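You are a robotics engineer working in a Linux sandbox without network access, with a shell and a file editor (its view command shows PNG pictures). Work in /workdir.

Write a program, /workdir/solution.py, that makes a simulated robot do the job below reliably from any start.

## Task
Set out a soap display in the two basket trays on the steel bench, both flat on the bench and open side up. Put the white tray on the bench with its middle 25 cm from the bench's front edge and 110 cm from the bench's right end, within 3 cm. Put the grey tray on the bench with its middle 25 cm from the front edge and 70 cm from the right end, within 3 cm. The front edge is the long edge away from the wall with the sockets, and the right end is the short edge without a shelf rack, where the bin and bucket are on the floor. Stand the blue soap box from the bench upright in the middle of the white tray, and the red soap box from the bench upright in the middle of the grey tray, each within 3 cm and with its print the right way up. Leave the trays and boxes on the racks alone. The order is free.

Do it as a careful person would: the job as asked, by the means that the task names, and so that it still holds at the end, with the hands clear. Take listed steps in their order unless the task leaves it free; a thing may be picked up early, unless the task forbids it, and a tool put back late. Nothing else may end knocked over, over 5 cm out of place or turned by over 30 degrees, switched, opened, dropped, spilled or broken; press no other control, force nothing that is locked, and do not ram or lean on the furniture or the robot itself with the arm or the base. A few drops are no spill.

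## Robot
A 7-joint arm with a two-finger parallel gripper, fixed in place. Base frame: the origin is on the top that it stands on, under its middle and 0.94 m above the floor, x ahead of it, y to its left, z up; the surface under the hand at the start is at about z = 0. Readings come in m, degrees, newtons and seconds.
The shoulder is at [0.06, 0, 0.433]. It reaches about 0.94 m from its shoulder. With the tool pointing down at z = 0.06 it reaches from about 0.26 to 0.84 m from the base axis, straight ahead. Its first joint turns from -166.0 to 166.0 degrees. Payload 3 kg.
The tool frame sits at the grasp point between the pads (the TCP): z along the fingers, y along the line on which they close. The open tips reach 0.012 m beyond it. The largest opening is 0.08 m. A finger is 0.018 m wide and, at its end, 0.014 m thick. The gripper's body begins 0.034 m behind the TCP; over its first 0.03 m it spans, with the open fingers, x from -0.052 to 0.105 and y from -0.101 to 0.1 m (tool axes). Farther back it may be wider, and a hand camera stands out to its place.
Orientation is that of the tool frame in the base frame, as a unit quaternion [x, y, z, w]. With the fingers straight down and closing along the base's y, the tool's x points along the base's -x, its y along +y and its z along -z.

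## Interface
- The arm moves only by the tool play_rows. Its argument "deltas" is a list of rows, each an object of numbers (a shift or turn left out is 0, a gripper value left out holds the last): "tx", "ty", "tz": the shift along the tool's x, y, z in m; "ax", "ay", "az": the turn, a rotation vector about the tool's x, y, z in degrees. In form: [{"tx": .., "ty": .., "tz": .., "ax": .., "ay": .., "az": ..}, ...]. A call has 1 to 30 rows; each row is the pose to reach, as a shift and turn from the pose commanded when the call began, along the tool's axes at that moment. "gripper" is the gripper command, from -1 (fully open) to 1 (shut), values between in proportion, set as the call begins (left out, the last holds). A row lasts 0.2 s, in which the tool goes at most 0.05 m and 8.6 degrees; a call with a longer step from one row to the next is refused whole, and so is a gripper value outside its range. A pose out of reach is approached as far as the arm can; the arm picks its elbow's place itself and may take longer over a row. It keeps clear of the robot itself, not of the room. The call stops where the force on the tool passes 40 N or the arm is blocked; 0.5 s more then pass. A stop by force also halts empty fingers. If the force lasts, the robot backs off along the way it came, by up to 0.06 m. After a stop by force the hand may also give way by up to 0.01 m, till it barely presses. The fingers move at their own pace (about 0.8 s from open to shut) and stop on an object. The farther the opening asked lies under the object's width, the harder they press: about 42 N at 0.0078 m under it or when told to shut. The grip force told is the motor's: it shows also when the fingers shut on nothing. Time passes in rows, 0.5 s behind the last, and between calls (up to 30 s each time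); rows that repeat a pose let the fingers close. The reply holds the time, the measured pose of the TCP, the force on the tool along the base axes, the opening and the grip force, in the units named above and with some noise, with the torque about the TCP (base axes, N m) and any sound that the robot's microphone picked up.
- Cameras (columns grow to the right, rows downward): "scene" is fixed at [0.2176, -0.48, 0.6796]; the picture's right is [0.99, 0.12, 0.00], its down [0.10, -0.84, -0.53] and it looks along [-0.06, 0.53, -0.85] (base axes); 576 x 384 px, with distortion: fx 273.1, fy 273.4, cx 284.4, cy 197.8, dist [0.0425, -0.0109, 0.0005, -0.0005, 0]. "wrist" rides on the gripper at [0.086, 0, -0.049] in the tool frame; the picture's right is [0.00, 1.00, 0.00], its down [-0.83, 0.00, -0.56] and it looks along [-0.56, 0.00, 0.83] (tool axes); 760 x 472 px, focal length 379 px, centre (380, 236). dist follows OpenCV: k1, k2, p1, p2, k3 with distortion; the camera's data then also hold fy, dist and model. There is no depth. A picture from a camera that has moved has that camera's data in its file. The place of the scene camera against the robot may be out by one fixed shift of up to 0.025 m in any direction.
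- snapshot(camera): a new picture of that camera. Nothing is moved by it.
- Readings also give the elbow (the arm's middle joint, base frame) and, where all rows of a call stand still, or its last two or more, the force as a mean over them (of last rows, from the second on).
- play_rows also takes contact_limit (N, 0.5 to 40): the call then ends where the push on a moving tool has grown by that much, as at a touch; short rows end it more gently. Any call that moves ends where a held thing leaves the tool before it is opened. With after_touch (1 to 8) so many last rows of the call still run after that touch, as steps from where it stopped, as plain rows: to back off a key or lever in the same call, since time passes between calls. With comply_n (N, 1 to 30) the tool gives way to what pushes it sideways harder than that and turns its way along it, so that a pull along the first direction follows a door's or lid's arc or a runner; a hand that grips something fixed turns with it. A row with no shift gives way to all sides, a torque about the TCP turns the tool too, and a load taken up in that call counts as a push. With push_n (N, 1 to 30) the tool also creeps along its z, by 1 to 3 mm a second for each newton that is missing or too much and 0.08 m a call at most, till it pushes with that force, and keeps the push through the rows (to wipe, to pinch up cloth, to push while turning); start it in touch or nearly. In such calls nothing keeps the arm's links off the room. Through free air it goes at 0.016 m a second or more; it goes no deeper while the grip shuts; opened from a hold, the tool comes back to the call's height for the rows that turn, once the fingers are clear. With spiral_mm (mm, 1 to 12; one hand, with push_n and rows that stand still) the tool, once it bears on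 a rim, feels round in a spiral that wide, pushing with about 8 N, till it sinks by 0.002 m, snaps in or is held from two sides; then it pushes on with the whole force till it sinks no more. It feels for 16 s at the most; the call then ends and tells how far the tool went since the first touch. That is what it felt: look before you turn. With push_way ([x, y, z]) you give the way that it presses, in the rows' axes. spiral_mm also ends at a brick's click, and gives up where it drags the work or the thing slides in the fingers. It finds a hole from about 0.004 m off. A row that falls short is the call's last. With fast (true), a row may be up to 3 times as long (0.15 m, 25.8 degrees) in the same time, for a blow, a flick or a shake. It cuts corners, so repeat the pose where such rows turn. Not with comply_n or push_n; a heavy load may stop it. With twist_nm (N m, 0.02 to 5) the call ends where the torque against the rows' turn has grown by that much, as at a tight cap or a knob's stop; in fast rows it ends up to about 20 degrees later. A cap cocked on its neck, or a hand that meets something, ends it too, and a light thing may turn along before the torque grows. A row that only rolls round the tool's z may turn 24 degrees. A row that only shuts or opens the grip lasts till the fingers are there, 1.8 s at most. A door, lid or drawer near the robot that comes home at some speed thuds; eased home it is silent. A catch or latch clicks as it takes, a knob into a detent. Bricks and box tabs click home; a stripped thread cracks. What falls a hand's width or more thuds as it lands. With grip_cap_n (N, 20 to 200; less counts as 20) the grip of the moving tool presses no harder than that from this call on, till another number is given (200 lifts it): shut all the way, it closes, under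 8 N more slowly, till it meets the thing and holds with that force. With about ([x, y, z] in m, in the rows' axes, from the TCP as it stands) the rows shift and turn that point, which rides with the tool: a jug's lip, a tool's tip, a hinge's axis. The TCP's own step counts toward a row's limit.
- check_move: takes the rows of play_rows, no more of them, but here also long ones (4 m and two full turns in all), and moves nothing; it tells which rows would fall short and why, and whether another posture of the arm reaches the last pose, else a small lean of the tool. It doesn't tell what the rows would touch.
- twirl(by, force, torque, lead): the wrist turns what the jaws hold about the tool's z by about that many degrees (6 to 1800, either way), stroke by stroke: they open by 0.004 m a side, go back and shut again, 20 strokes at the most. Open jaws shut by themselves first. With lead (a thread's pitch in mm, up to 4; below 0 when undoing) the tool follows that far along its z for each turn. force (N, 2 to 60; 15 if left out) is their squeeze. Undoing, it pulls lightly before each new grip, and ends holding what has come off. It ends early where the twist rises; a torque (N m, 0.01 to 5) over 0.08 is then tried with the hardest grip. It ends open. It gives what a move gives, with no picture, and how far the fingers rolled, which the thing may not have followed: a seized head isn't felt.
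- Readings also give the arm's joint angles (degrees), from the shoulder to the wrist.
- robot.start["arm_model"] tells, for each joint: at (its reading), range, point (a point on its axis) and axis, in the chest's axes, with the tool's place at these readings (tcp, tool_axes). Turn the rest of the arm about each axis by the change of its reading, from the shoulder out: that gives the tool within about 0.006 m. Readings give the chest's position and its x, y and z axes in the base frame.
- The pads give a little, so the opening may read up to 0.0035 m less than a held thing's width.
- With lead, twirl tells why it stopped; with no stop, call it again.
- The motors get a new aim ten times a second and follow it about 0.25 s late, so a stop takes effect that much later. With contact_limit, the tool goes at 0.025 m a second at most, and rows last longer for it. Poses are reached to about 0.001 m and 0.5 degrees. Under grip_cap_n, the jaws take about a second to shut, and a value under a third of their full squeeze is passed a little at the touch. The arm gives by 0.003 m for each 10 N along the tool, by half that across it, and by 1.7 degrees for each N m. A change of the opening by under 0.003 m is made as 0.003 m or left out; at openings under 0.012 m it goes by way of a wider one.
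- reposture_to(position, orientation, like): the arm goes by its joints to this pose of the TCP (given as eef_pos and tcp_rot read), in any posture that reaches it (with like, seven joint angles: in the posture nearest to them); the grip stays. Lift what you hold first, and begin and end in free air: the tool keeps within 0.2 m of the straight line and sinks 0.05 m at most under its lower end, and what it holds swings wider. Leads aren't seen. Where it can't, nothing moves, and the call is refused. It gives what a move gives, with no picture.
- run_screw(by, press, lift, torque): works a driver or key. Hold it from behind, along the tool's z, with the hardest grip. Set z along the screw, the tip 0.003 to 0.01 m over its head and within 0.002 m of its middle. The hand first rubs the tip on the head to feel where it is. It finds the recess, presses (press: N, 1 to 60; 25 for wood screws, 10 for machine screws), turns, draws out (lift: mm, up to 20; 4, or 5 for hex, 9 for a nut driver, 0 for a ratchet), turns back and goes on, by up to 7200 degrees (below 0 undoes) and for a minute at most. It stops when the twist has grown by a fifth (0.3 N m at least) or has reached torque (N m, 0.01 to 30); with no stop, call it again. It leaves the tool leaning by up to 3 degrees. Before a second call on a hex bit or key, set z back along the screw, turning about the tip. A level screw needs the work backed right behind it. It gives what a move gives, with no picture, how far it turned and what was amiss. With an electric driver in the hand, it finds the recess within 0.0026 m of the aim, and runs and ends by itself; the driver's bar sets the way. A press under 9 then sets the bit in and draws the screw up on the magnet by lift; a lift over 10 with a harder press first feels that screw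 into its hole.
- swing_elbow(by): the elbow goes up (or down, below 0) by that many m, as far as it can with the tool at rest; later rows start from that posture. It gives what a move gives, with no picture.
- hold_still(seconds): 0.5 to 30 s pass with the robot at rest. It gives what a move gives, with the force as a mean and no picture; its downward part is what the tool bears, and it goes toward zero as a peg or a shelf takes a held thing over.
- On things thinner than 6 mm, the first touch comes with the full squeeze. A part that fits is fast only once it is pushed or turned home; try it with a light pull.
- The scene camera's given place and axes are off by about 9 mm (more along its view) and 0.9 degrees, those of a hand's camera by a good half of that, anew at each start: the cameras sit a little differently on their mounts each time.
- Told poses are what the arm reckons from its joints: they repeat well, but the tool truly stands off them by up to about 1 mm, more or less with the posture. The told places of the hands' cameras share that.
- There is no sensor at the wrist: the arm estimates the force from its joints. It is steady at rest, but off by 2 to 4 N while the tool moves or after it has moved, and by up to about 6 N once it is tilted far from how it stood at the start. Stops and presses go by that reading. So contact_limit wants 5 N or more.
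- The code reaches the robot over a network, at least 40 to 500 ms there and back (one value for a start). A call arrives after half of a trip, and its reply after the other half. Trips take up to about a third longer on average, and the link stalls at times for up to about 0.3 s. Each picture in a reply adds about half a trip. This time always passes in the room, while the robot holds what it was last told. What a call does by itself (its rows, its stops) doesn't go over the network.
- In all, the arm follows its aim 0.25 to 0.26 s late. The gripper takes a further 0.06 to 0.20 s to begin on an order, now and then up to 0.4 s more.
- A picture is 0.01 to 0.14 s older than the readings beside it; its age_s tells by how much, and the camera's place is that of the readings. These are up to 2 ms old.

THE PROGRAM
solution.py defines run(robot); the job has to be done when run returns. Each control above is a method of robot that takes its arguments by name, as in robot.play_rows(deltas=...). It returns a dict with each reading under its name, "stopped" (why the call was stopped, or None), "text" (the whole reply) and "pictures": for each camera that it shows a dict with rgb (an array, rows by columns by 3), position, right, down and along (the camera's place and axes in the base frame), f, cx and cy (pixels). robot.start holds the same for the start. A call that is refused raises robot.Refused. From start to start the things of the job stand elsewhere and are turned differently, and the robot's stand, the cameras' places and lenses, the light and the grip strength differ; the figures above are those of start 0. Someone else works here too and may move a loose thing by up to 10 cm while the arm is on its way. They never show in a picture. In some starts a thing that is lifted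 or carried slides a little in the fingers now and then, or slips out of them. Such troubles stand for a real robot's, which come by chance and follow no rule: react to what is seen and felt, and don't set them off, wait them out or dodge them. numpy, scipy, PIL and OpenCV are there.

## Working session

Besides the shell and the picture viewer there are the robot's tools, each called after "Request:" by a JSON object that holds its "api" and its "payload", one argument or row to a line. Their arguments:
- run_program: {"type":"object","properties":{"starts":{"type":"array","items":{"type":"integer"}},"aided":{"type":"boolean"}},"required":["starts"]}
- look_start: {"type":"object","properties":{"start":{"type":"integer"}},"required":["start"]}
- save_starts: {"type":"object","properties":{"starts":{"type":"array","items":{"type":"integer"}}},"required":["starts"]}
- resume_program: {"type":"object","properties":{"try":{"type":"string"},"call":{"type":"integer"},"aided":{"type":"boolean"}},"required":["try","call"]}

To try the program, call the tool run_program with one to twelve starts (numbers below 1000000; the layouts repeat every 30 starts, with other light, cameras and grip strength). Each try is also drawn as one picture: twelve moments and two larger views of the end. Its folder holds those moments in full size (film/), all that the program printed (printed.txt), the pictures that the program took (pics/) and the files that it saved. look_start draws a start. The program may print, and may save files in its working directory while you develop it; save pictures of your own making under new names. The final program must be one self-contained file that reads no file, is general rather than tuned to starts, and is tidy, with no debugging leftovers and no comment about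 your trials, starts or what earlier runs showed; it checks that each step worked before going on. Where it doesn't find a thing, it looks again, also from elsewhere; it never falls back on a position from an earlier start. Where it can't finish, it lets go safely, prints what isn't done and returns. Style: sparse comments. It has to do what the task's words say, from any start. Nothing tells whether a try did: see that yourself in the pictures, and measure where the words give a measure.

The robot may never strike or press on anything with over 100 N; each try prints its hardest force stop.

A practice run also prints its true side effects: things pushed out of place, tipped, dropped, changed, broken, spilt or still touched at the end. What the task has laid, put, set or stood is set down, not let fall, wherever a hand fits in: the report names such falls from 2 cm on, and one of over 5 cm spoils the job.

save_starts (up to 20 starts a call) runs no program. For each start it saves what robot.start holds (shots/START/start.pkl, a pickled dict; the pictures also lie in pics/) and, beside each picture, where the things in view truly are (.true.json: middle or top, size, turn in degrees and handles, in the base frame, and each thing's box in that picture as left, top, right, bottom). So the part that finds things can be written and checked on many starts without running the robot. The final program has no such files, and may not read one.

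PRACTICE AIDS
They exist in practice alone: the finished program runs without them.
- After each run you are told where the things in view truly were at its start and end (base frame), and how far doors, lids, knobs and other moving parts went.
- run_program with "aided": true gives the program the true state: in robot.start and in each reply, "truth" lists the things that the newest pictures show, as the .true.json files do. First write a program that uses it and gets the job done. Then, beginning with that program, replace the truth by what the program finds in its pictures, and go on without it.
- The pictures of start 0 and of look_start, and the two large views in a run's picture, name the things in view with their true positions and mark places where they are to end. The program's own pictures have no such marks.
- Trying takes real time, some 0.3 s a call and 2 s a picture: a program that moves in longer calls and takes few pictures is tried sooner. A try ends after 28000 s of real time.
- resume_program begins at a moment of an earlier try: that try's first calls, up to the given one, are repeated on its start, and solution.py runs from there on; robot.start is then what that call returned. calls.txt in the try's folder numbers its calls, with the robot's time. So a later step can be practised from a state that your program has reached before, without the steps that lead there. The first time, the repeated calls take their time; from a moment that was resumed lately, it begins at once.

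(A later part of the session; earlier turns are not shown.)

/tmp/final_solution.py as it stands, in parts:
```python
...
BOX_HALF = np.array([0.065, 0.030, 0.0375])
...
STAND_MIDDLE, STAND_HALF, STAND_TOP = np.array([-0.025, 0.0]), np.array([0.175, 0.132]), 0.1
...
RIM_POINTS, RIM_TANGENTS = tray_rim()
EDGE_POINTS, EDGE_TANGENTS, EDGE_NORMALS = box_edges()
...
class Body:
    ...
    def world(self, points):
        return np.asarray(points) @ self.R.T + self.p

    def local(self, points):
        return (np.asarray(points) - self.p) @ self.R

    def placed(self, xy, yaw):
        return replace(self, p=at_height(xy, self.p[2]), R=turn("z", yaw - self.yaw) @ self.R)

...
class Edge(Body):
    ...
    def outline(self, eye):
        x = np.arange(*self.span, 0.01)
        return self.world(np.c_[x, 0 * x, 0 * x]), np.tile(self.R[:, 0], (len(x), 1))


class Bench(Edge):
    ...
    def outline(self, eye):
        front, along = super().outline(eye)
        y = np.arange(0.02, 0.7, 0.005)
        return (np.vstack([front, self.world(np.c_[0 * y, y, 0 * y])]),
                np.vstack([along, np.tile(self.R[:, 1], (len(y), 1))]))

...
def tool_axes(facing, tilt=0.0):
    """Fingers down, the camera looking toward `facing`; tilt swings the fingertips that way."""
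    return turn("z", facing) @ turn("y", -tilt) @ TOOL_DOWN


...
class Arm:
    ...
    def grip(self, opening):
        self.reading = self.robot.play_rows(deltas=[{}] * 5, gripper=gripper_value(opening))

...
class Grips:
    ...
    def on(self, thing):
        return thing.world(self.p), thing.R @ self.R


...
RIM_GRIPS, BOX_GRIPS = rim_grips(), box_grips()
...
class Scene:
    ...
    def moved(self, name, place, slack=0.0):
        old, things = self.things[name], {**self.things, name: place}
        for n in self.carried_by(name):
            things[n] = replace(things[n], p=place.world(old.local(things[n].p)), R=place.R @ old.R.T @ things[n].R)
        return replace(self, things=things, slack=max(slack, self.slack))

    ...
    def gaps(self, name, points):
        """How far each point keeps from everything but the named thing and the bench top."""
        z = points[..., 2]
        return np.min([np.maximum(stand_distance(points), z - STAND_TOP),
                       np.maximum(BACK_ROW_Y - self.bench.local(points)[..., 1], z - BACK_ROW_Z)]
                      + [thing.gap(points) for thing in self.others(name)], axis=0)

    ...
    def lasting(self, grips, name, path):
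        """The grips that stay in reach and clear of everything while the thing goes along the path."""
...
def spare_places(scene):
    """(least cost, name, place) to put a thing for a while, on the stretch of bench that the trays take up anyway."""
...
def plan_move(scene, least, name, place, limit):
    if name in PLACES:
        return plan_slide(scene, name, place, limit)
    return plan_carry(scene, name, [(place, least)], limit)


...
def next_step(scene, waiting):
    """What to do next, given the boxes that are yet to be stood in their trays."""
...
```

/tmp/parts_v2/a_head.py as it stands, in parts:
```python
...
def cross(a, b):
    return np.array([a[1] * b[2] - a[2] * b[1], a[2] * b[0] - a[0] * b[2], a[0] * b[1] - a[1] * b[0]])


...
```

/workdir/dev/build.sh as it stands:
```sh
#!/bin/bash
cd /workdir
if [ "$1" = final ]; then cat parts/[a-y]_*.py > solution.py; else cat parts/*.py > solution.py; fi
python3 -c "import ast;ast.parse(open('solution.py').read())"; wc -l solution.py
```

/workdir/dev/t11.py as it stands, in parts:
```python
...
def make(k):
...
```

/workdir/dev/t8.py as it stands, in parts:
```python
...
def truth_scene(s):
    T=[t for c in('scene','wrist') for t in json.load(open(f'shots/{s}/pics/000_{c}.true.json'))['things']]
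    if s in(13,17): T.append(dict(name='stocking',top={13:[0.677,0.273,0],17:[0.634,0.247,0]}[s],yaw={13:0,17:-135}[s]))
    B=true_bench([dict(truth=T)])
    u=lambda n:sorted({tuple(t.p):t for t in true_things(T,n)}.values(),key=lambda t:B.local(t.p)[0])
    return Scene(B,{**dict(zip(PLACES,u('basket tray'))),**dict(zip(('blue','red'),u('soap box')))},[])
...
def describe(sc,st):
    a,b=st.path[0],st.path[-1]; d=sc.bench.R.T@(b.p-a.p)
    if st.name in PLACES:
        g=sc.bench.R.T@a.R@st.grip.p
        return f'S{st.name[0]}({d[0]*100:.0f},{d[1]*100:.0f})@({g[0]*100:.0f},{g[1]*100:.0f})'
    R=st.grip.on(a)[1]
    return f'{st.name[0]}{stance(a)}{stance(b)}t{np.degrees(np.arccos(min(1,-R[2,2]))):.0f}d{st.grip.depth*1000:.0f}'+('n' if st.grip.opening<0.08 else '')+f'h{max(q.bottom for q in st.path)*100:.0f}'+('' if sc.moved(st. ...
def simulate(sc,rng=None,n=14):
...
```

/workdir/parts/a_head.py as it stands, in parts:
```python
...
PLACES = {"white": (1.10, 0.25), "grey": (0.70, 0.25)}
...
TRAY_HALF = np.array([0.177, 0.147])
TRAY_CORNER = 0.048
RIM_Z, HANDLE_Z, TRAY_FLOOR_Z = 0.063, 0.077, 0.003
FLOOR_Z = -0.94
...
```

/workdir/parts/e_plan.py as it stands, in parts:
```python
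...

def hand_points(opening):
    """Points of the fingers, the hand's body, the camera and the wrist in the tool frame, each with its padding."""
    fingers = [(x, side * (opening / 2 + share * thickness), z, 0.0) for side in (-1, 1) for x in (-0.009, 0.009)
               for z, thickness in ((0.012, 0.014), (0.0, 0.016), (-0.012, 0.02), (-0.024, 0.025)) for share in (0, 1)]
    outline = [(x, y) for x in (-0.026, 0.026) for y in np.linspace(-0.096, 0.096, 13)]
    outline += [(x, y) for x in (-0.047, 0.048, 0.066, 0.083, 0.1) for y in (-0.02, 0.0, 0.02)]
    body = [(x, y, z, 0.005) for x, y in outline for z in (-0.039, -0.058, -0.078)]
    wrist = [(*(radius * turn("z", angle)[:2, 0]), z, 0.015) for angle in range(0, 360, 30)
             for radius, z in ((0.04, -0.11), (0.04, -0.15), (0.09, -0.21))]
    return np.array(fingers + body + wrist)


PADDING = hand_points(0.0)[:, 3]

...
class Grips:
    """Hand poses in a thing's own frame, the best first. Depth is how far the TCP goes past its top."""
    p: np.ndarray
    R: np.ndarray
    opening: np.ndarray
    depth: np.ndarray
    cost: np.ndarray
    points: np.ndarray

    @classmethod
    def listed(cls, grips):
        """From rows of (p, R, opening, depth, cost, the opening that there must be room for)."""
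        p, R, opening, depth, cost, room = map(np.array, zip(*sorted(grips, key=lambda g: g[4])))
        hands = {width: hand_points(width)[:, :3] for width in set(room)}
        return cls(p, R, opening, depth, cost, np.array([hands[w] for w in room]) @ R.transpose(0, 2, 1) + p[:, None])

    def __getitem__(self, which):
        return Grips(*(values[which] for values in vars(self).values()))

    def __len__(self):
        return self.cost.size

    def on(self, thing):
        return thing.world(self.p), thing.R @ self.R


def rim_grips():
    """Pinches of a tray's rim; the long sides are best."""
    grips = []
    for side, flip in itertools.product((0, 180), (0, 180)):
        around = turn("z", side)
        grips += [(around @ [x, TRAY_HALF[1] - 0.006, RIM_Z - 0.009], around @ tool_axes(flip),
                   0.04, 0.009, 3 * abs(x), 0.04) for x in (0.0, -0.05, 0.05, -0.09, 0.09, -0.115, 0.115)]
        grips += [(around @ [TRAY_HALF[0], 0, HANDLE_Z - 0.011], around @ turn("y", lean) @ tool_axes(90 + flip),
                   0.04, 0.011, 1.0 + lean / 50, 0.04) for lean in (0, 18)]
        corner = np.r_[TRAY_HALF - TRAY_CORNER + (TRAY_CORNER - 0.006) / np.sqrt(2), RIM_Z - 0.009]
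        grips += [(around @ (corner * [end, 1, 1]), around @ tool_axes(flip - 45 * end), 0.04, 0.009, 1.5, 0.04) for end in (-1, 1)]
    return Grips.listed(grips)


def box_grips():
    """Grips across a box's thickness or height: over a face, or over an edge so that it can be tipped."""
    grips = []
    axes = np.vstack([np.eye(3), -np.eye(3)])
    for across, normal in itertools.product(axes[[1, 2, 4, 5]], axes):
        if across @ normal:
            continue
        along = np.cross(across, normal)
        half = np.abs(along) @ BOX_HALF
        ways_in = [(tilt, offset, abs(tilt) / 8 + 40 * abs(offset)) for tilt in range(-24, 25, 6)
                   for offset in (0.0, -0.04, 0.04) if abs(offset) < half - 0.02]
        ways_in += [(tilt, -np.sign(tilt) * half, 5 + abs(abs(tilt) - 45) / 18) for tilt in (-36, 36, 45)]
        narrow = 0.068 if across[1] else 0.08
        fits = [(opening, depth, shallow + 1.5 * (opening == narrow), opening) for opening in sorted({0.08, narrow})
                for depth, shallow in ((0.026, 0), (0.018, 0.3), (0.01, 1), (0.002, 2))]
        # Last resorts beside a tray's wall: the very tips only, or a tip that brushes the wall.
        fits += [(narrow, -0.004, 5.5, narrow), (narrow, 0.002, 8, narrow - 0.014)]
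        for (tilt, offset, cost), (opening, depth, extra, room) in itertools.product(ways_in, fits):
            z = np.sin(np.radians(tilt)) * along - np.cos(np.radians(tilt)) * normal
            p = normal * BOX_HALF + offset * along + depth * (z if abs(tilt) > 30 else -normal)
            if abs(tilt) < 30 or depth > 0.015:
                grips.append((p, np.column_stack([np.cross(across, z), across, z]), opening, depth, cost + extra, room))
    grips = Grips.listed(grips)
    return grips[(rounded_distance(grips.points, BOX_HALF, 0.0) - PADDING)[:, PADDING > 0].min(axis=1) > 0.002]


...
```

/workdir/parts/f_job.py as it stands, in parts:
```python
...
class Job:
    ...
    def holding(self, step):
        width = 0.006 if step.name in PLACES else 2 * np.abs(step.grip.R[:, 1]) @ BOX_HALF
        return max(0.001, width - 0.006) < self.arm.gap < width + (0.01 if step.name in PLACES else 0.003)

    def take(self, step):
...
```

```bash
cd /workdir; grep -v " hop \| pic " runs/040_start9233/out.txt | cut -c1-300 | grep -A45 BESIDE
```

```text
BESIDE red -0.002
  #74 147.2 7  [0.7249, -0.0667, 0.3003] [-0.8, -0.6, -0.3] 0.068 j3 0 e 0.6709   
  #75 149.3 5 {'gripper': -1.0} [0.725, -0.0666, 0.3] [-0.5, -0.6, -0.3] 0.08 j3 0 e 0.6709   
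look_round None cpu 5.5
   scene white [0.379 0.258 0.   ] 10.1 up q0.92; grey [0.795 0.206 0.   ] -0.9 up q0.95; blue [0.379 0.257 0.039] 9.8 up q0.84; red [0.786 0.001 0.039] 0.8 up q0.86
STEP red cost 1.0 grip [0.786 0.001 0.066] tilt 0 d0.01 o0.08 to [0.795 0.206 0.04 ] -0.9 up q0.86 h0.10
  #92 178.0 8 {'gripper': -1.0} [0.7861, -0.0001, 0.1081] [-0.1, -1.2, 0.3] 0.08 j3 0 e 0.5332   
close_in True cpu 0.0
   seen [0.786 0.002 0.039] 1.1 up q0.90
  #95 183.0 14 {'contact_limit': 8} [0.7866, 0.0016, 0.0661] [0.0, -2.7, 0.8] 0.08 j3 0 e 0.5021   
  #96 185.2 5 {'gripper': 1.0} [0.7866, 0.0017, 0.0662] [1.1, -2.3, 1.6] 0.0588 j3 0 e 0.5021   [('soap', (0.787, 0.002, 0.038), 1.0, 0)]
take ok cpu 0.0
  #97 188.7 14  [0.7926, 0.1506, 0.1605] [-0.5, -2.1, -1.5] 0.0588 j3 0 e 0.5419   [('soap', (0.792, 0.151, 0.132), -1.0, 0)]
carry True cpu 0.0
  #98 195.3 29 {'contact_limit': 8} [0.7952, 0.2056, 0.085] [0.6, -2.5, -2.6] 0.0588 j3 0 e 0.4679   [('soap', (0.795, 0.206, 0.056), -1.0, 0)]
  #99 197.7 11 {'contact_limit': 6} [0.7953, 0.2056, 0.0695] [0.9, -1.0, -1.1] 0.0588 j3 0 e 0.455  stopped in row 8: the force on the tool changed by as much as was aske [('soap', (0.795, 0.206, 0.041), -1.0, 0)]
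lower True cpu 0.0
  #100 199.9 5 {'gripper': -1.0} [0.7953, 0.2055, 0.0694] [1.1, -1.3, 0.5] 0.0798 j3 0 e 0.455   
  #101 201.9 6  [0.7956, 0.2055, 0.1342] [0.5, -1.5, -0.4] 0.0798 j3 0 e 0.505   
  #102 204.0 7  [0.715, 0.1842, 0.3005] [1.1, -2.2, -0.7] 0.0798 j3 0 e 0.6631   
look_round None cpu 2.7
   scene white [0.379 0.258 0.   ] 10.1 up q0.96; grey [0.795 0.206 0.   ] -0.8 up q0.88; blue [0.378 0.257 0.039] 9.7 up q0.85; red [0.794 0.203 0.039] -1.2 up q0.85
STEP white cost 2.7 grip [0.404 0.12  0.054] tilt 0 d0.009 o0.04 to [0.419 0.12  0.   ] 0.0 up q0.96
  #110 218.4 8 {'gripper': 0.0} [0.4041, 0.1196, 0.1057] [-0.5, -1.5, 1.7] 0.0398 j3 21 e 0.686   
close_in True cpu 0.0
   seen [0.379 0.26  0.   ] 10.1 up q1.00
  #113 223.8 16 {'contact_limit': 8} [0.4038, 0.1215, 0.054] [-0.7, -2.2, 1.1] 0.0398 j3 12 e 0.6409   
  #114 226.0 5 {'gripper': 1.0} [0.4037, 0.1214, 0.0542] [0.5, -3.2, 1.6] 0.0064 j3 12 e 0.639   [('bask', (0.379, 0.262, 0.038), 10.0, 0), ('soap', (0.379, 0.26, 0.041), 10.0, 0)]
take ok cpu 0.0
  #115 233.6 21 {'contact_limit': 20} [0.4185, -0.0212, 0.0565] [-0.6, -0.7, 0.2] 0.0068 j3 3 e 0.6459   [('bask', (0.415, 0.121, 0.039), 1.0, 1), ('soap', (0.415, 0.119, 0.042), 2.0, 1)]
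  #116 236.5 5 {'gripper': 0.0} [0.4192, -0.0215, 0.0576] [0.0, -0.7, -0.1] 0.0398 j3 2 e 0.6479   [('bask', (0.415, 0.121, 0.038), 1.0, 0), ('soap', (0.415, 0.119, 0.041), 1.0, 0)]
  #117 238.5 6  [0.4179, -0.0207, 0.1216] [0.5, -0.3, -0.6] 0.0398 j3 17 e 0.7022   
  #118 240.7 6  [0.4181, -0.0202, 0.3001] [0.7, -1.6, 0.3] 0.0398 j3 45 e 0.742   
  #119 242.9 5 {'gripper': -1.0} [0.4185, -0.0202, 0.3011] [1.0, -1.4, -0.5] 0.08 j3 45 e 0.7419   
look_round None cpu 2.8
   scene white [0.416 0.119 0.   ] 1.0 up q0.84; grey [0.796 0.206 0.   ] -0.9 up q0.93; blue [0.415 0.117 0.039] 1.2 up q0.66; red [0.795 0.203 0.039] -1.2 up q0.86
STEP grey cost 1.3 grip [0.793 0.065 0.054] tilt 0 d0.009 o0.04 to [0.819 0.12  0.   ] 0.0 up q0.93
  #127 261.1 8 {'gripper': 0.0} [0.794, 0.0648, 0.1059] [0.5, -1.7, 1.1] 0.0398 j3 5 e 0.5189   
close_in True cpu 0.0
   seen [0.796 0.206 0.   ] -0.9 up q0.89
  #130 266.6 17 {'contact_limit': 8} [0.7932, 0.0656, 0.0545] [0.8, -2.1, 1.7] 0.0398 j3 5 e 0.4809   
  #131 268.8 5 {'gripper': 1.0} [0.7933, 0.0655, 0.0547] [0.1, -2.6, 2.0] 0.0068 j3 6 e 0.4821   
take ok cpu 0.0
  #132 273.6 14 {'contact_limit': 20} [0.8191, -0.0209, 0.0558] [-0.3, 1.2, 0.0] 0.0068 j3 6 e 0.4499   [('bask', (0.819, 0.123, 0.039), 1.0, 0), ('soap', (0.817, 0.12, 0.041), 1.0, 0)]
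  #133 275.8 5 {'gripper': 0.0} [0.8193, -0.0211, 0.0562] [1.1, -1.7, -0.2] 0.0398 j3 4 e 0.449   [('bask', (0.819, 0.122, 0.038), 1.0, 0)]
  #134 277.7 6  [0.819, -0.0193, 0.1214] [0.5, -1.8, 0.3] 0.0398 j3 3 e 0.502   
```

```bash
cd /workdir; grep -v " hop \| pic " runs/040_start9233/out.txt | cut -c1-300 | grep -B16 BESIDE; cat dev/lib.py | head -30
cat > dev/t12.py <<'E'
__name__='x'
exec(open('dev/t8.py').read())
def straddles(sc,st):
    p,R=st.grip.on(st.path[0]); w=2*np.abs(st.grip.R[:,1])@BOX_HALF
    pts=np.array([(x,s*y,0.012) for x in(-0.009,0.009) for s in(-1,1) for y in np.linspace(w/2,st.grip.opening/2,12)])@R.T+p
    return sc.gaps(st.name,pts).min()
sc=truth_scene(23); t=sc.things
sc=sc.moved('blue',t['blue'].placed(t['white'].p,10)); sc=sc.moved('grey',t['grey'].placed([0.797,0.215],-1))
for gap in (-0.002,-0.001,0,0.001,0.002,0.004,0.008,0.015,0.02):
    s2=sc.moved('red',t['red'].placed([0.751,0.0385-gap],-1))
    st=next_step(s2,['red']); print(gap,describe(s2,st),'closing room %.4f'%straddles(s2,st) if st.name=='red' else '', simulate(s2))
E
dev/build.sh; python3 dev/t12.py
```

```text
STEP grey cost 1.4 grip [0.779 0.138 0.054] tilt 0 d0.009 o0.04 to [0.793 0.208 0.   ] -180.0 up q1.00
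  #54 105.0 8 {'gripper': 0.0} [0.7793, 0.1388, 0.1069] [0.8, -2.5, -0.2] 0.0398 j3 2 e 0.526   
close_in True cpu 0.0
   seen [0.853 0.269 0.   ] 169.8 up q0.75
  #57 110.6 17 {'contact_limit': 8} [0.7789, 0.139, 0.0535] [0.0, -2.3, 0.7] 0.0398 j3 1 e 0.4859   
  #58 112.8 5 {'gripper': 1.0} [0.7793, 0.1396, 0.0541] [-1.1, -2.6, 1.8] 0.0066 j3 2 e 0.487   
take ok cpu 0.0
  #59 117.2 13 {'contact_limit': 20} [0.7422, 0.0668, 0.0549] [1.0, 0.3, 3.1] 0.0068 j3 4 e 0.5299   [('bask', (0.797, 0.209, 0.039), -1.0, 0)]
  #60 119.4 5 {'gripper': 0.0} [0.7427, 0.0671, 0.0545] [0.0, -0.5, 1.1] 0.0398 j3 3 e 0.529   [('bask', (0.797, 0.209, 0.038), -1.0, 0)]
  #61 121.4 6  [0.7431, 0.0677, 0.1196] [-0.6, -0.4, -0.3] 0.0398 j3 2 e 0.5739   
  #62 123.4 6  [0.7367, 0.0675, 0.2999] [-0.3, -1.5, 0.9] 0.0398 j3 4 e 0.663   
  #63 125.6 5 {'gripper': -1.0} [0.7366, 0.0674, 0.2997] [-0.3, -1.6, 1.0] 0.08 j3 4 e 0.663   
STEP red cost 0.0 grip [ 0.725 -0.066  0.08 ] tilt 0 d-0.004 o0.068 to [0.733 0.032 0.04 ] -0.8 up q0.91 h0.01
  #71 143.5 8 {'gripper': -0.7000000000000002} [0.7251, -0.0658, 0.1076] [0.4, -1.1, 1.2] 0.068 j3 0 e 0.5811   [('soap', (0.787, 0.003, 0.038), 1.0, 0)]
close_in False cpu 0.0
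   seen [ 0.725 -0.066  0.039] -0.0 up q0.91
BESIDE red -0.002
import pickle,glob,sys,time,os
src=''.join(open(f).read() for f in sorted(glob.glob('/workdir/parts/[a-y]_*.py')))
exec(compile(src,'/workdir/dev/_all.py','exec')); open('/workdir/dev/_all.py','w').write(src)
np.set_printoptions(precision=3,suppress=True,linewidth=200)
def mkview(r):
    g=r['reading']
    if r['pic']['rgb'].ndim<3: r['pic']['rgb']=cv2.imdecode(r['pic']['rgb'],cv2.IMREAD_COLOR)
    return View(r['pic'],np.array(g['eef_pos']),Rotation.from_quat(g['tcp_rot']).as_matrix(),g['finger_gap'])
def load(d):
    L=pickle.load(open(d+'/log.pkl','rb')); return L,[mkview(r) for r in L]
def true_things(T,name):
    return [(Tray if name=='basket tray' else Box)(np.array(t['centre'])*([1,1,0] if name=='basket tray' else 1),turn('z',t['yaw'])) for t in T if t['name']==name]
def true_bench(L):
    b=[t for r in L for t in r['truth'] if t['name'].startswith('stocking')][0]
    R=turn('z',b['yaw']); return Bench(np.array(b['top'])+R@[0.85,-0.45,0],R)
def err(t,TT):
    q=min(TT,key=lambda q:flat_distance(q.p,t.p)); return q.local(t.p)[:2]*1000,wrap(t.yaw-q.yaw,180)
def draw(v,things,im=None):
    im=v.rgb[:,:,::-1].copy() if im is None else im
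    for t in things:
        if t is None: continue
        for u in v.project(t.outline(v.p)[0]): cv2.circle(im,tuple(np.round(u).astype(int).tolist()),1,(0,255,0),-1)
    return im
def tile(ims,n=3,w=507):
    ims=[cv2.resize(i,(w,int(w*i.shape[0]/i.shape[1])),interpolation=cv2.INTER_AREA) for i in ims]
    while len(ims)%n: ims.append(ims[0]*0)
    cv2.imwrite('/workdir/view/a.png',np.vstack([np.hstack(ims[i:i+n]) for i in range(0,len(ims),n)]))
1424 solution.py
-0.002 rUUt0d10h10 closing room -0.0035 (True, ['rUUt0d10h10', 'Sg(3,-9)@(-0,-14)', 'Sw(5,-14)@(2,-14)'])
-0.001 rUUt0d10h10 closing room -0.0035 (True, ['rUUt0d10h10', 'Sg(3,-9)@(-0,-14)', 'Sw(5,-14)@(2,-14)'])
0 Sg(-3,4)@(-16,-13)  (True, ['Sg(-3,4)@(-16,-13)', 'rUUt0d26h10', 'Sg(6,-13)@(-0,-14)', 'Sw(5,-14)@(2,-14)'])
0.001 Sg(-3,4)@(-16,-13)  (True, ['Sg(-3,4)@(-16,-13)', 'rUUt0d26h10', 'Sg(6,-13)@(-0,-14)', 'Sw(5,-14)@(2,-14)'])
0.002 Sg(-3,4)@(-16,-13)  (True, ['Sg(-3,4)@(-16,-13)', 'rUUt0d26h10', 'Sg(6,-13)@(-0,-14)', 'Sw(5,-14)@(2,-14)'])
0.004 Sg(-3,4)@(-16,-13)  (True, ['Sg(-3,4)@(-16,-13)', 'rUUt0d26h10', 'Sg(6,-13)@(-0,-14)', 'Sw(5,-14)@(2,-14)'])
0.008 Sg(-3,4)@(-16,-13)  (True, ['Sg(-3,4)@(-16,-13)', 'rUUt0d26h10', 'Sg(6,-13)@(-0,-14)', 'Sw(5,-14)@(2,-14)'])
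0.015 Sg(-3,4)@(-16,-13)  (True, ['Sg(-3,4)@(-16,-13)', 'rUUt0d26h10', 'Sg(6,-13)@(-0,-14)', 'Sw(5,-14)@(2,-14)'])
0.02 Sg(-3,2)@(-16,-13)  (True, ['Sg(-3,2)@(-16,-13)', 'rUUt0d26h10', 'Sg(6,-11)@(-0,-14)', 'Sw(5,-14)@(2,-14)'])
```

```bash
cd /workdir; python3 - <<'E'
import re
p='parts/e_plan.py'; s=open(p).read()
old=s[s.index('def hand_points(opening):'):s.index('    outline = [(x, y) for x in (-0.026')]
new='''def hand_points(opening, width):
    """Points of the fingers as they shut on that width, the hand, the camera and the wrist, each with its padding."""
    tip = np.linspace(min(width, opening) / 2, opening / 2 + 0.014, 5)
    across = [(y, 0.012) for y in tip] + [(opening / 2 + share * thickness, z) for share in (0, 1)
                                          for z, thickness in ((0.0, 0.016), (-0.012, 0.02), (-0.024, 0.025))]
    fingers = [(x, side * y, z, 0.0) for side in (-1, 1) for x in (-0.009, 0.009) for y, z in across]
'''
s=s.replace(old,new)
s=s.replace("PADDING = hand_points(0.0)[:, 3]","PADDING = hand_points(0.0, 0.0)[:, 3]")
s=s.replace('''    opening: np.ndarray
    depth: np.ndarray''','''    width: np.ndarray
    opening: np.ndarray
    depth: np.ndarray''')
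s=s.replace('''        """From rows of (p, R, opening, depth, cost, the opening that there must be room for)."""
        p, R, opening, depth, cost, room = map(np.array, zip(*sorted(grips, key=lambda g: g[4])))
        hands = {width: hand_points(width)[:, :3] for width in set(room)}
        return cls(p, R, opening, depth, cost, np.array([hands[w] for w in room]) @ R.transpose(0, 2, 1) + p[:, None])
''','''        """From rows of (p, R, width, opening, depth, cost, the opening that there must be room for)."""
        p, R, width, opening, depth, cost, room = map(np.array, zip(*sorted(grips, key=lambda g: g[5])))
        hands = {jaws: hand_points(*jaws)[:, :3] for jaws in set(zip(room, width))}
        points = np.array([hands[jaws] for jaws in zip(room, width)]) @ R.transpose(0, 2, 1) + p[:, None]
        return cls(p, R, width, opening, depth, cost, points)
''')
s=s.replace('''                   0.04, 0.009, 3 * abs(x), 0.04)''','''                   RIM_WIDTH, 0.04, 0.009, 3 * abs(x), 0.04)''')
s=s.replace('''                   0.04, 0.011, 1.0 + lean / 50, 0.04)''','''                   RIM_WIDTH, 0.04, 0.011, 1.0 + lean / 50, 0.04)''')
s=s.replace('''around @ tool_axes(flip - 45 * end), 0.04, 0.009, 1.5, 0.04) for end in (-1, 1)]''','''around @ tool_axes(flip - 45 * end),
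                   RIM_WIDTH, 0.04, 0.009, 1.5, 0.04) for end in (-1, 1)]''')
s=s.replace('''        half = np.abs(along) @ BOX_HALF
''','''        half, width = np.abs(along) @ BOX_HALF, 2 * np.abs(across) @ BOX_HALF
''')
s=s.replace('''                grips.append((p, np.column_stack([np.cross(across, z), across, z]), opening, depth, cost + extra, room))''',
'''                R = np.column_stack([np.cross(across, z), across, z])
                grips.append((p, R, width, opening, depth, cost + extra, room))''')
open(p,'w').write(s)
p='parts/a_head.py'; s=open(p).read()
s=s.replace("TRAY_CORNER = 0.048\n","TRAY_CORNER, RIM_WIDTH = 0.048, 0.006\n")
open(p,'w').write(s)
p='parts/f_job.py'; s=open(p).read()
s=s.replace('''        width = 0.006 if step.name in PLACES else 2 * np.abs(step.grip.R[:, 1]) @ BOX_HALF
        return max(0.001, width - 0.006) < self.arm.gap < width + (0.01 if step.name in PLACES else 0.003)
''','''        """Whether the fingers hold the thing, and nothing else with it."""
        width = step.grip.width
        return max(0.001, width - 0.006) < self.arm.gap < width + (0.005 if step.name in PLACES else 0.001)
''')
open(p,'w').write(s)
E
dev/build.sh; python3 dev/t12.py; python3 dev/t8.py; nproc
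```

```text
1431 solution.py
-0.002 Sg(-3,4)@(-16,-13)  (True, ['Sg(-3,4)@(-16,-13)', 'rUUt0d26h10', 'Sg(6,-13)@(-0,-14)', 'Sw(5,-14)@(2,-14)'])
-0.001 Sg(-3,4)@(-16,-13)  (True, ['Sg(-3,4)@(-16,-13)', 'rUUt0d26h10', 'Sg(6,-13)@(-0,-14)', 'Sw(5,-14)@(2,-14)'])
0 Sg(-3,4)@(-16,-13)  (True, ['Sg(-3,4)@(-16,-13)', 'rUUt0d26h10', 'Sg(6,-13)@(-0,-14)', 'Sw(5,-14)@(2,-14)'])
0.001 Sg(-3,4)@(-16,-13)  (True, ['Sg(-3,4)@(-16,-13)', 'rUUt0d26h10', 'Sg(6,-13)@(-0,-14)', 'Sw(5,-14)@(2,-14)'])
0.002 Sg(-3,4)@(-16,-13)  (True, ['Sg(-3,4)@(-16,-13)', 'rUUt0d26h10', 'Sg(6,-13)@(-0,-14)', 'Sw(5,-14)@(2,-14)'])
0.004 Sg(-3,4)@(-16,-13)  (True, ['Sg(-3,4)@(-16,-13)', 'rUUt0d26h10', 'Sg(6,-13)@(-0,-14)', 'Sw(5,-14)@(2,-14)'])
0.008 Sg(-3,4)@(-16,-13)  (True, ['Sg(-3,4)@(-16,-13)', 'rUUt0d26h10', 'Sg(6,-13)@(-0,-14)', 'Sw(5,-14)@(2,-14)'])
0.015 Sg(-3,4)@(-16,-13)  (True, ['Sg(-3,4)@(-16,-13)', 'rUUt0d26h10', 'Sg(6,-13)@(-0,-14)', 'Sw(5,-14)@(2,-14)'])
0.02 Sg(-3,2)@(-16,-13)  (True, ['Sg(-3,2)@(-16,-13)', 'rUUt0d26h10', 'Sg(6,-11)@(-0,-14)', 'Sw(5,-14)@(2,-14)'])
2028
0 True bUUt0d26h10 Sg(-9,0)@(-7,-13) rUUt0d26h10 Sw(6,-15)@(2,-14) Sg(2,-5)@(-5,-14) 1.2
1 True rUUt0d26h10 Sw(6,0)@(7,-13) bUUt0d26h10 Sw(-5,-10)@(9,-14) Sg(-6,-14)@(-2,-14) 1.1
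2 True bUUt0d26h10 rUUt6d26h10 Sw(1,-18)@(2,-14) Sg(-4,-11)@(-2,-14) 0.5
3 True bUUt0d26h10 Sg(-6,0)@(-2,-14) rUUt0d26h10 Sw(2,-16)@(2,-14) Sg(-1,-15)@(-0,-14) 0.7
4 True bUUt0d26h10 Sg(-6,0)@(-2,-14) rUUt0d26h10 Sw(3,-15)@(2,-14) Sg(-2,-7)@(-0,-14) 0.8
5 True bUUt0d26h10 Sg(-6,0)@(-7,-13) rUUt0d26h10 Sw(0,-9)@(2,-14) Sg(-2,-7)@(-0,-14) 1.1
6 True rUUt0d26h10 Sw(6,2)@(7,-13) bUUt0d26h10 Sw(-7,-11)@(9,-14) Sg(-5,-5)@(-2,-14) 0.9
7 True rUUt0d26h10 Sw(6,-13)@(7,-13) bUUt0d26h10 Sw(-6,-4)@(5,-14) Sg(-6,-8)@(-2,-14) 1.4
8 True bUUt0d26h10 Sg(-9,0)@(-7,-13) rUUt0d26h10 Sw(3,-7)@(2,-14) Sg(2,-5)@(-0,-14) 1.2
9 True bUUt0d26h10 Sg(-9,0)@(-11,-12) rUUt0d26h10 Sw(5,-17)@(2,-14) Sg(1,-4)@(-5,-14) 1.2
10 True bUUt0d26h10 Sg(-9,-0)@(-7,-13) rUUt0d26h10 Sg(5,-9)@(-5,-14) Sw(8,-6)@(2,-14) 1.3
11 True bUUt0d26h10 Sg(-9,0)@(-7,-13) rUUt0d26h10 Sg(5,-13)@(-0,-14) Sw(9,-17)@(2,-14) 1.6
12 True rUUt0d26h10 Sw(9,-3)@(7,-13) bUUt0d26h10 Sw(-8,-6)@(9,-14) Sg(-7,-10)@(-2,-14) 1.5
13 True bUUt0d26h10 Sg(-9,2)@(-7,-13) rUUt0d26h10 Sw(0,-14)@(2,-14) Sg(2,-11)@(-0,-14) 1.7
14 True bUUt0d26h10 Sg(-6,0)@(-7,-13) rUUt6d26h10 Sw(8,-10)@(2,-14) Sg(1,-15)@(-5,-14) 1.1
15 True bUUt0d26h10 Sg(-9,0)@(-7,-13) rUUt0d26h10 Sw(6,-15)@(2,-14) Sg(3,-11)@(-5,-14) 1.3
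16 True bUUt0d26h10 Sg(-6,0)@(-2,-14) rUUt0d26h10 Sw(0,-16)@(2,-14) Sg(-2,-1)@(-0,-14) 0.8
17 True rUUt0d26h10 Sw(6,-3)@(7,-13) bUUt6d26h10 Sw(-7,-13)@(11,-12) Sg(-6,-15)@(-2,-14) 1.0
18 True bUUt0d26h10 Sg(-6,-3)@(-7,-13) rUUt0d26h10 Sg(3,-8)@(-5,-14) Sw(9,-9)@(2,-14) 1.4
19 True bUUt0d26h10 Sg(-6,0)@(-2,-14) rUUt0d26h10 Sw(1,-10)@(2,-14) Sg(-2,-15)@(-0,-14) 0.7
20 True bUUt0d26h10 rUUt0d26h10 Sw(-3,-8)@(7,-13) Sg(-8,-6)@(-2,-14) 0.6
21 True bUUt0d26h10 rUUt0d26h10 Sw(2,-15)@(2,-14) Sg(-8,-4)@(-7,-13) 0.8
22 True bUUt0d26h10 Sg(-6,0)@(-2,-14) rUUt0d26h10 Sg(4,-12)@(-0,-14) Sw(6,-11)@(2,-14) 0.9
23 True bUUt0d26h10 Sg(-6,-6)@(-7,-13) rUUt0d26h10 Sg(3,-9)@(-0,-14) Sw(5,-14)@(2,-14) 1.4
24 True rUUt0d26h10 bUUt6d26h10 Sw(-6,-12)@(11,-12) Sg(-8,-15)@(-2,-14) 0.6
25 True bUUt0d26h10 Sg(-6,-6)@(-7,-13) rUUt0d26h10 Sw(9,-4)@(2,-14) Sg(3,-8)@(-0,-14) 1.5
26 True bUUt0d26h10 Sg(-9,0)@(-7,-13) rUUt0d26h10 Sw(7,-14)@(2,-14) Sg(3,-11)@(-5,-14) 1.4
27 True bUUt0d26h10 Sg(-9,0)@(-7,-13) rUUt0d26h10 Sg(4,-8)@(-0,-14) Sw(8,-14)@(2,-14) 1.6
28 True bUUt0d26h10 Sg(-6,0)@(-2,-14) rUUt0d26h10 Sw(-2,-7)@(2,-14) Sg(-2,-6)@(-0,-14) 0.8
29 True bUUt0d26h10 rUUt6d26h10 Sw(0,-17)@(2,-14) Sg(-5,-10)@(-2,-14) 0.5
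2
```

```bash
cd /workdir; export OMP_NUM_THREADS=1; (timeout 560 python3 dev/t11.py up 0 90 v > /tmp/up.txt 2>&1 &) ; timeout 560 python3 dev/t11.py lie 100 60 v > /tmp/lie.txt 2>&1; sleep 5; grep -v True /tmp/up.txt /tmp/lie.txt; grep -c . /tmp/up.txt /tmp/lie.txt; grep " out " /tmp/up.txt | cut -c1-170 | head -40
```

```text
/tmp/up.txt:up bad 0 of 90
/tmp/lie.txt:107 17 red L out room -1 r0.41 False Sw(6,-3)@(7,-13) bUUt6d26h10 28.4
/tmp/lie.txt:123 3 blue L out room -0 r0.36 False Sg(-6,0)@(-2,-14) rUUt0d26h10 27.7
/tmp/up.txt:91
/tmp/lie.txt:41
0 0 red U out room 0 r0.72 True rUUt0d26h10 Sw(6,-15)@(2,-14) Sg(2,-5)@(-5,-14) 0.2
2 2 red U out room -2 r0.74 True Sg(-3,4)@(-11,-12) rUUt0d26h10 Sw(1,-18)@(2,-14) Sg(-1,-15)@(0,-14) 0.7
13 13 red U out room 3 r0.69 True Sg(0,4)@(-16,-13) rUUt6d26h10 Sw(0,-14)@(2,-14) Sg(2,-15)@(-0,-14) 1.2
17 17 blue U out room 2 r0.75 True Sw(0,2)@(14,-12) bUUt6d26h10 Sw(-7,-16)@(9,-14) Sg(-6,-15)@(-2,-14) 0.6
19 19 red U out room -2 r0.69 True Sg(-3,2)@(-18,0) rUUt6d10nh10 Sw(1,-10)@(2,-14) Sg(1,-17)@(0,-14) 3.3
20 20 red U out room 2 r0.66 True Sg(-3,4)@(-17,3) rUUt0d26h10 Sw(-3,-8)@(7,-13) Sg(-5,-10)@(-3,-14) 1.5
22 22 red U out room 0 r0.72 True Sg(-3,4)@(-12,-14) rUUt0d26h10 Sg(7,-17)@(0,-14) Sw(6,-11)@(2,-14) 1.2
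23 23 blue U out room -0 r0.40 True Sw(0,2)@(-2,-15) bUUt0d26h10 Sg(-6,-6)@(-7,-13) rUUt0d26h10 Sg(3,-9)@(-0,-14) Sw(5,-16)@(2,-14) 1.4
25 25 red U out room 0 r0.73 True rUUt0d10h10 Sw(9,-4)@(2,-14) Sg(3,-8)@(-0,-14) 0.1
27 27 blue U out room 3 r0.37 True Sw(-3,2)@(17,3) bUUt0d26h10 Sg(-9,0)@(-7,-13) rUUt0d26h10 Sg(4,-8)@(-0,-14) Sw(12,-16)@(3,-14) 2.1
28 28 red U out room 2 r0.68 True Sg(0,4)@(-16,-13) rUUt0d26h10 Sw(-2,-7)@(2,-14) Sg(-2,-10)@(0,-14) 1.8
31 1 blue U out room -2 r0.80 True Sw(2,4)@(9,-14) bUUt0d26h10 Sw(-7,-14)@(9,-14) Sg(-6,-14)@(-2,-14) 0.7
32 2 red U out room 3 r0.68 True Sg(-3,4)@(-17,3) rUUt0d26h10 Sw(1,-18)@(2,-14) Sg(-1,-15)@(0,-14) 1.0
33 3 red U out room 2 r0.67 True rUUt0d-4nh2(-10,-3) rUUt0d26h10 Sw(2,-16)@(2,-14) Sg(-1,-15)@(-0,-14) 9.5
35 5 blue U out room 3 r0.40 True Sw(0,4)@(-2,-15) bUUt0d26h10 Sg(-6,0)@(-7,-13) rUUt0d26h10 Sw(0,-13)@(2,-14) Sg(-2,-7)@(-0,-14) 2.1
37 7 red U out room 0 r0.39 True Sg(-0,4)@(6,-15) rUUt0d26h10 Sw(6,-13)@(7,-13) bUUt0d26h10 Sw(-6,-4)@(5,-14) Sg(-6,-13)@(-2,-14) 2.2
38 8 blue U out room 1 r0.30 True Sw(2,6)@(7,-13) bUUt0d26h10 Sg(-9,0)@(-7,-13) rUUt0d26h10 Sw(1,-13)@(-0,-14) Sg(2,-5)@(-0,-14) 2.1
40 10 red U out room -1 r0.78 True Sg(0,4)@(-5,-14) rUUt0d18h10 Sg(5,-13)@(-5,-14) Sw(8,-6)@(2,-14) 1.2
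42 12 red U out room 3 r0.45 True rUUt0d26h10 Sw(9,-3)@(7,-13) bUUt0d26h10 Sw(-7,-6)@(9,-14) Sg(-7,-10)@(-2,-14) 1.3
44 14 red U out room 0 r0.77 True Sg(-3,2)@(-9,-14) rUUt0d10h10 Sg(4,-18)@(-5,-14) Sw(8,-10)@(2,-14) 0.8
45 15 red U out room -0 r0.71 True Sg(0,4)@(-18,0) rUUt0d26h10 Sw(6,-15)@(2,-14) Sg(2,-15)@(-5,-14) 2.1
49 19 blue U out room 2 r0.44 True Sw(0,2)@(2,-14) bUUt0d26h10 Sg(-6,0)@(-2,-14) rUUt0d26h10 Sw(1,-12)@(3,-14) Sg(-2,-15)@(0,-14) 0.9
50 20 red U out room 3 r0.64 True rUUt0d26h10 Sw(-3,-8)@(7,-13) Sg(-8,-6)@(-2,-14) 0.2
51 21 blue U out room 0 r0.41 True bUUt0d26h10 rUUt0d26h10 Sw(2,-15)@(2,-14) Sg(-8,-4)@(-7,-13) 0.6
52 22 red U out room 1 r0.79 True Sg(0,4)@(-5,-14) rUUt6d26h10 Sg(4,-17)@(0,-14) Sw(6,-11)@(2,-14) 1.0
53 23 red U out room -2 r0.63 True Sg(-3,4)@(-0,-14) rUUt0d26h10 Sg(6,-13)@(-0,-14) Sw(5,-14)@(2,-14) 1.2
56 26 blue U out room 0 r0.36 True Sw(0,4)@(17,3) bUUt0d18h10 Sg(-9,0)@(-7,-13) rUUt0d26h10 Sw(8,-17)@(-0,-14) Sg(2,-11)@(-5,-14) 1.7
57 27 blue U out room 3 r0.41 True Sw(-3,2)@(2,-14) bUUt0d18h10 Sg(-9,0)@(-7,-13) rUUt0d26h10 Sg(4,-8)@(-0,-14) Sw(11,-16)@(3,-14) 1.9
58 28 red U out room -1 r0.71 True rUUt0d26h10 Sw(-2,-7)@(2,-14) Sg(-2,-6)@(-0,-14) 0.4
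60 0 blue U out room 2 r0.44 True bUUt0d26h10 Sg(-9,0)@(-7,-13) rUUt0d26h10 Sw(6,-15)@(2,-14) Sg(2,-5)@(-5,-14) 1.1
65 5 blue U out room 3 r0.46 True Sw(-3,2)@(2,-14) bUUt0d26h10 Sg(-6,0)@(-7,-13) rUUt0d26h10 Sw(4,-11)@(2,-14) Sg(-2,-7)@(-0,-14) 1.3
68 8 blue U out room -2 r0.31 True Sw(2,6)@(7,-13) bUUt0d26h10 Sg(-9,0)@(-7,-13) rUUt0d26h10 Sw(0,-13)@(0,-14) Sg(1,-5)@(0,-14) 2.0
70 10 red U out room -1 r0.74 True rUUt0d26h10 Sg(5,-9)@(-5,-14) Sw(8,-6)@(2,-14) 0.5
71 11 red U out room 2 r0.70 True Sg(-3,4)@(-12,-14) rUUt0d26h10 Sg(8,-17)@(-0,-14) Sw(9,-17)@(2,-14) 1.6
72 12 blue U out room 2 r0.77 True Sw(0,4)@(9,-14) bUUt0d18h10 Sw(-8,-10)@(9,-14) Sg(-7,-10)@(-2,-14) 1.2
74 14 blue U out room 2 r0.44 True Sw(0,4)@(2,-14) bUUt0d26h10 Sg(-6,0)@(-7,-13) rUUt6d26h10 Sw(8,-14)@(2,-14) Sg(1,-15)@(-5,-14) 1.3
75 15 red U out room 4 r0.76 True Sg(0,4)@(-9,-14) rUUt0d26h10 Sw(6,-15)@(2,-14) Sg(2,-15)@(-5,-14) 1.1
77 17 red U out room 0 r0.50 True rUUt0d-4nh2(2,-6) rUUt0d26h10 Sw(6,-3)@(7,-13) bUUt6d26h10 Sw(-7,-14)@(11,-12) Sg(-6,-15)@(-2,-14) 7.8
78 18 red U out room -1 r0.72 True Sg(-3,4)@(-12,-14) rUUt0d26h10 Sg(6,-12)@(-5,-14) Sw(9,-9)@(2,-14) 2.3
80 20 red U out room -2 r0.65 True Sg(-3,4)@(-17,3) rUUt0d26h10 Sw(-3,-8)@(7,-13) Sg(-5,-10)@(0,-14) 1.4
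```

```bash
cd /workdir; export OMP_NUM_THREADS=1; cat > dev/t13.py <<'E'
import sys
k=int(sys.argv[1]); old=len(sys.argv)>3; md=sys.argv[2]
sys.argv=['x',md,'0','0']
exec(open('dev/t11.py').read())
s,name,sc,rng=make(k)
b=sc.things[name]
print({n:(np.round(t.p,3),round(t.yaw)) for n,t in sc.things.items()}, b.R.round(2), sc.bench.p, sc.bench.yaw)
im=np.full((700,1000,3),255,np.uint8)
def px(p):
    q=sc.bench.local(p); return (int(1000+q[0]*600),int(600-q[1]*600))
def dr(P,c):
    for p in P: cv2.circle(im,px(p),1,c,-1)
for n,t in sc.things.items(): dr(t.world(RIM_POINTS if n in PLACES else EDGE_POINTS),{'white':(0,0,0),'grey':(120,120,120),'blue':(255,0,0),'red':(0,0,255)}[n])
dr(sc.bench.outline(None)[0],(0,150,0)); dr([np.r_[STAND_MIDDLE+STAND_HALF*[a,c],0] for a in np.linspace(-1,1,30) for c in np.linspace(-1,1,30)],(0,150,150))
cv2.imwrite(f'view/k{k}.png',im)
print('grips at box',len(sc.lasting(BOX_GRIPS,name,[b])))
print('slides',sum(1 for e in spare_places(sc) if e[1] in PLACES and plan_move(sc,*e,np.inf)), len(spare_places(sc)))
E
python3 dev/t13.py 107 lie; python3 dev/t13.py 123 lie; python3 -c "
import cv2,numpy as np
cv2.imwrite('/workdir/view/a.png',np.hstack([cv2.imread(f'/workdir/view/k{k}.png') for k in (107,123)]))"; tail -22 /tmp/lie.txt | cut -c1-200
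```

```text
lie bad 0 of 0
{'white': (array([0.781, 0.444, 0.   ]), -125), 'grey': (array([0.452, 0.129, 0.   ]), -145), 'blue': (array([0.558, 0.572, 0.038]), -135), 'red': (array([0.35 , 0.285, 0.032]), -142)} [[-0.79  0.    0.61]
 [-0.61 -0.   -0.79]
 [ 0.   -1.    0.  ]] [-0.285 -0.036  0.   ] -135.0
grips at box 0
slides 16 186
lie bad 0 of 0
{'white': (array([0.353, 0.231, 0.   ]), 10), 'grey': (array([0.85, 0.22, 0.  ]), -10), 'blue': (array([0.418, 0.054, 0.032]), 8), 'red': (array([ 0.681, -0.117,  0.038]), 0)} [[ 0.99 -0.   -0.14]
 [ 0.14  0.    0.99]
 [ 0.   -1.    0.  ]] [ 1.477 -0.177  0.   ] 0.0
grips at box 0
slides 62 223
119 29 blue L in room 0 r0.34 True bLLt6d-4h2(-2,8) bLEt45d26h2(0,0) bEUt36d18h2(0,0) bUUt0d26h2 rUUt6d26h10 Sw(0,-17)@(2,-14) Sg(-5,-10)@(-2,-14) 6.2
120 0 blue L out room -2 r0.48 True bLEt45d26h10(0,0) bEUt45d26h5(0,0) bUUt0d26h10 Sg(-9,0)@(-7,-13) rUUt0d26h10 Sw(6,-15)@(2,-14) Sg(2,-5)@(-5,-14) 1.2
121 1 red L in room -1 r0.42 True rLLt0d2h2(6,7) rLEt54d26h2(0,0) rEUt36d18h2(0,0) rUUt0d26h2 Sw(6,0)@(7,-13) bUUt0d26h10 Sw(-5,-10)@(9,-14) Sg(-6,-14)@(-2,-14) 6.8
122 2 red L out room -1 r0.66 True Sg(0,2)@(-17,3) rLLt0d18h2(-10,-7) rLEt45d26h2(0,0) rEEt0d26h2(0,0) rEUt45d26h2(0,0) rUUt6d26h10 Sw(1,-18)@(2,-14) Sg(-4,-13)@(-2,-14) 36.8
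123 3 blue L out room -0 r0.36 False Sg(-6,0)@(-2,-14) rUUt0d26h10 27.7
124 4 red L out room -1 r0.70 True rLLt0d26h10(-33,1) rLEt45d26h5(0,0) rEUt45d26h2(0,0) rUUt0d26h10 Sw(3,-15)@(2,-14) Sg(-2,-7)@(-0,-14) 3.6
125 5 blue L out room 2 r0.40 True Sw(0,2)@(-2,-15) bLEt45d26h2(0,0) bEUt45d18h5(0,0) bUUt0d26h10 Sg(-6,0)@(-7,-13) rUUt0d26h10 Sw(0,-11)@(2,-14) Sg(-2,-7)@(-0,-14) 4.5
126 6 red L in room 1 r0.40 True rLLt0d2h2(2,7) rLEt45d26h2(0,0) rEUt45d26h2 Sw(6,2)@(7,-13) bUUt0d26h10 Sw(-7,-11)@(9,-14) Sg(-5,-5)@(-2,-14) 4.6
127 7 blue L out room 2 r0.74 True Sw(-6,6)@(12,-14) bLEt36d26h2(0,0) bEUt36d26h2(0,0) Sw(6,0)@(12,-14) bUUt6d26h10 Sw(-6,-9)@(5,-14) Sg(-6,-8)@(-2,-14) 2.9
128 8 red L in room 3 r0.68 True rLLt0d2h2(7,8) rLEt45d18h2(0,0) rEUt36d26h2 Sw(3,-7)@(2,-14) Sg(2,-5)@(-0,-14) 3.0
129 9 red L in room 3 r0.75 True rLLt0d-4h2(1,8) rLEt36d26h2(0,0) rEUt36d26h2 Sw(5,-17)@(2,-14) Sg(1,-4)@(-5,-14) 4.3
130 10 red L out room 2 r0.71 True Sg(-0,2)@(-12,-14) rLLt0d2h2(-7,-4) rLEt36d26h2(0,0) rEEt0d26h2(-0,0) rEUt45d26h2(0,0) rUUt0d26h10 Sg(5,-11)@(-5,-14) Sw(8,-6)@(2,-14) 32.8
131 11 blue L in room 4 r0.34 True bLLt0d2h2(1,8) bLEt45d26h2(0,0) bEEt0d26h10(15,-23) bEUt45d26h5(0,0) bUUt0d26h10 Sg(-9,0)@(-7,-13) rUUt0d26h10 Sg(5,-13)@(0,-14) Sw(9,-17)@(2,-14) 16.1
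132 12 blue L in room -1 r0.73 True bLLt0d2h2(-3,9) bLEt36d26h2(0,0) bEEt0d26h2(4,0) bEUt45d26h2(0,0) bUUt0d26h2 Sw(-8,-6)@(9,-14) Sg(-7,-10)@(-2,-14) 4.5
133 13 red L out room 4 r0.73 True Sg(0,2)@(-12,-14) rLLt0d2h2(-22,-6) rLEt45d26h2(0,0) rEUt45d26h2(0,0) rUUt0d18h10 Sw(0,-14)@(2,-14) Sg(2,-13)@(-0,-14) 28.9
134 14 red L in room 1 r0.80 True rLLt12d2h10(-18,-21) rLEt45d26h2(0,0) rEEt0d26h2(0,0) rEUt45d26h2(0,0) rUUt6d26h10 Sw(8,-10)@(2,-14) Sg(1,-15)@(-5,-14) 9.7
135 15 blue L in room 2 r0.40 True bLLt0d-4h2(-8,7) bLEt45d26h2(0,0) bEUt45d26h2 Sg(-9,0)@(-7,-13) rUUt0d26h10 Sw(6,-15)@(2,-14) Sg(3,-11)@(-5,-14) 8.0
136 16 red L out room -1 r0.65 True Sg(0,2)@(-0,-14) rLLt0d18h2(-27,3) rLEt45d26h5(0,0) rEUt45d26h2(0,0) rUUt0d26h10 Sw(0,-16)@(2,-14) Sg(-2,-4)@(-0,-14) 32.7
137 17 red L in room 1 r0.40 True rLLt0d2h2(6,8) rLEt54d18h2(0,0) rEEt0d26h10(-16,-29) rEUt45d26h2(0,0) rUUt0d26h10 Sw(6,-3)@(7,-13) bUUt6d26h10 Sw(-7,-13)@(11,-12) Sg(-6,-15)@(-2,-14) 9.8
138 18 red L out room 3 r0.75 True rLLt0d26h10(-21,-1) rLEt36d26h2(0,0) rEEt0d26h2(0,0) rEUt45d26h2(0,0) rUUt0d26h10 Sg(3,-8)@(-5,-14) Sw(9,-9)@(2,-14) 7.9
139 19 blue L in room -2 r0.27 True bLLt12d2h2(-0,8) bLEt45d26h2(0,0) bEUt45d26h2(0,0) bUUt6d26h2 Sg(-6,0)@(-2,-14) rUUt0d26h10 Sw(1,-10)@(2,-14) Sg(-2,-15)@(0,-14) 5.8
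140 20 red L in room 3 r0.75 True rLEt36d26h2(0,0) rEEt0d26h2(2,5) rEUt45d26h2 Sw(-3,-8)@(7,-13) Sg(-8,-6)@(-2,-14) 3.3
```

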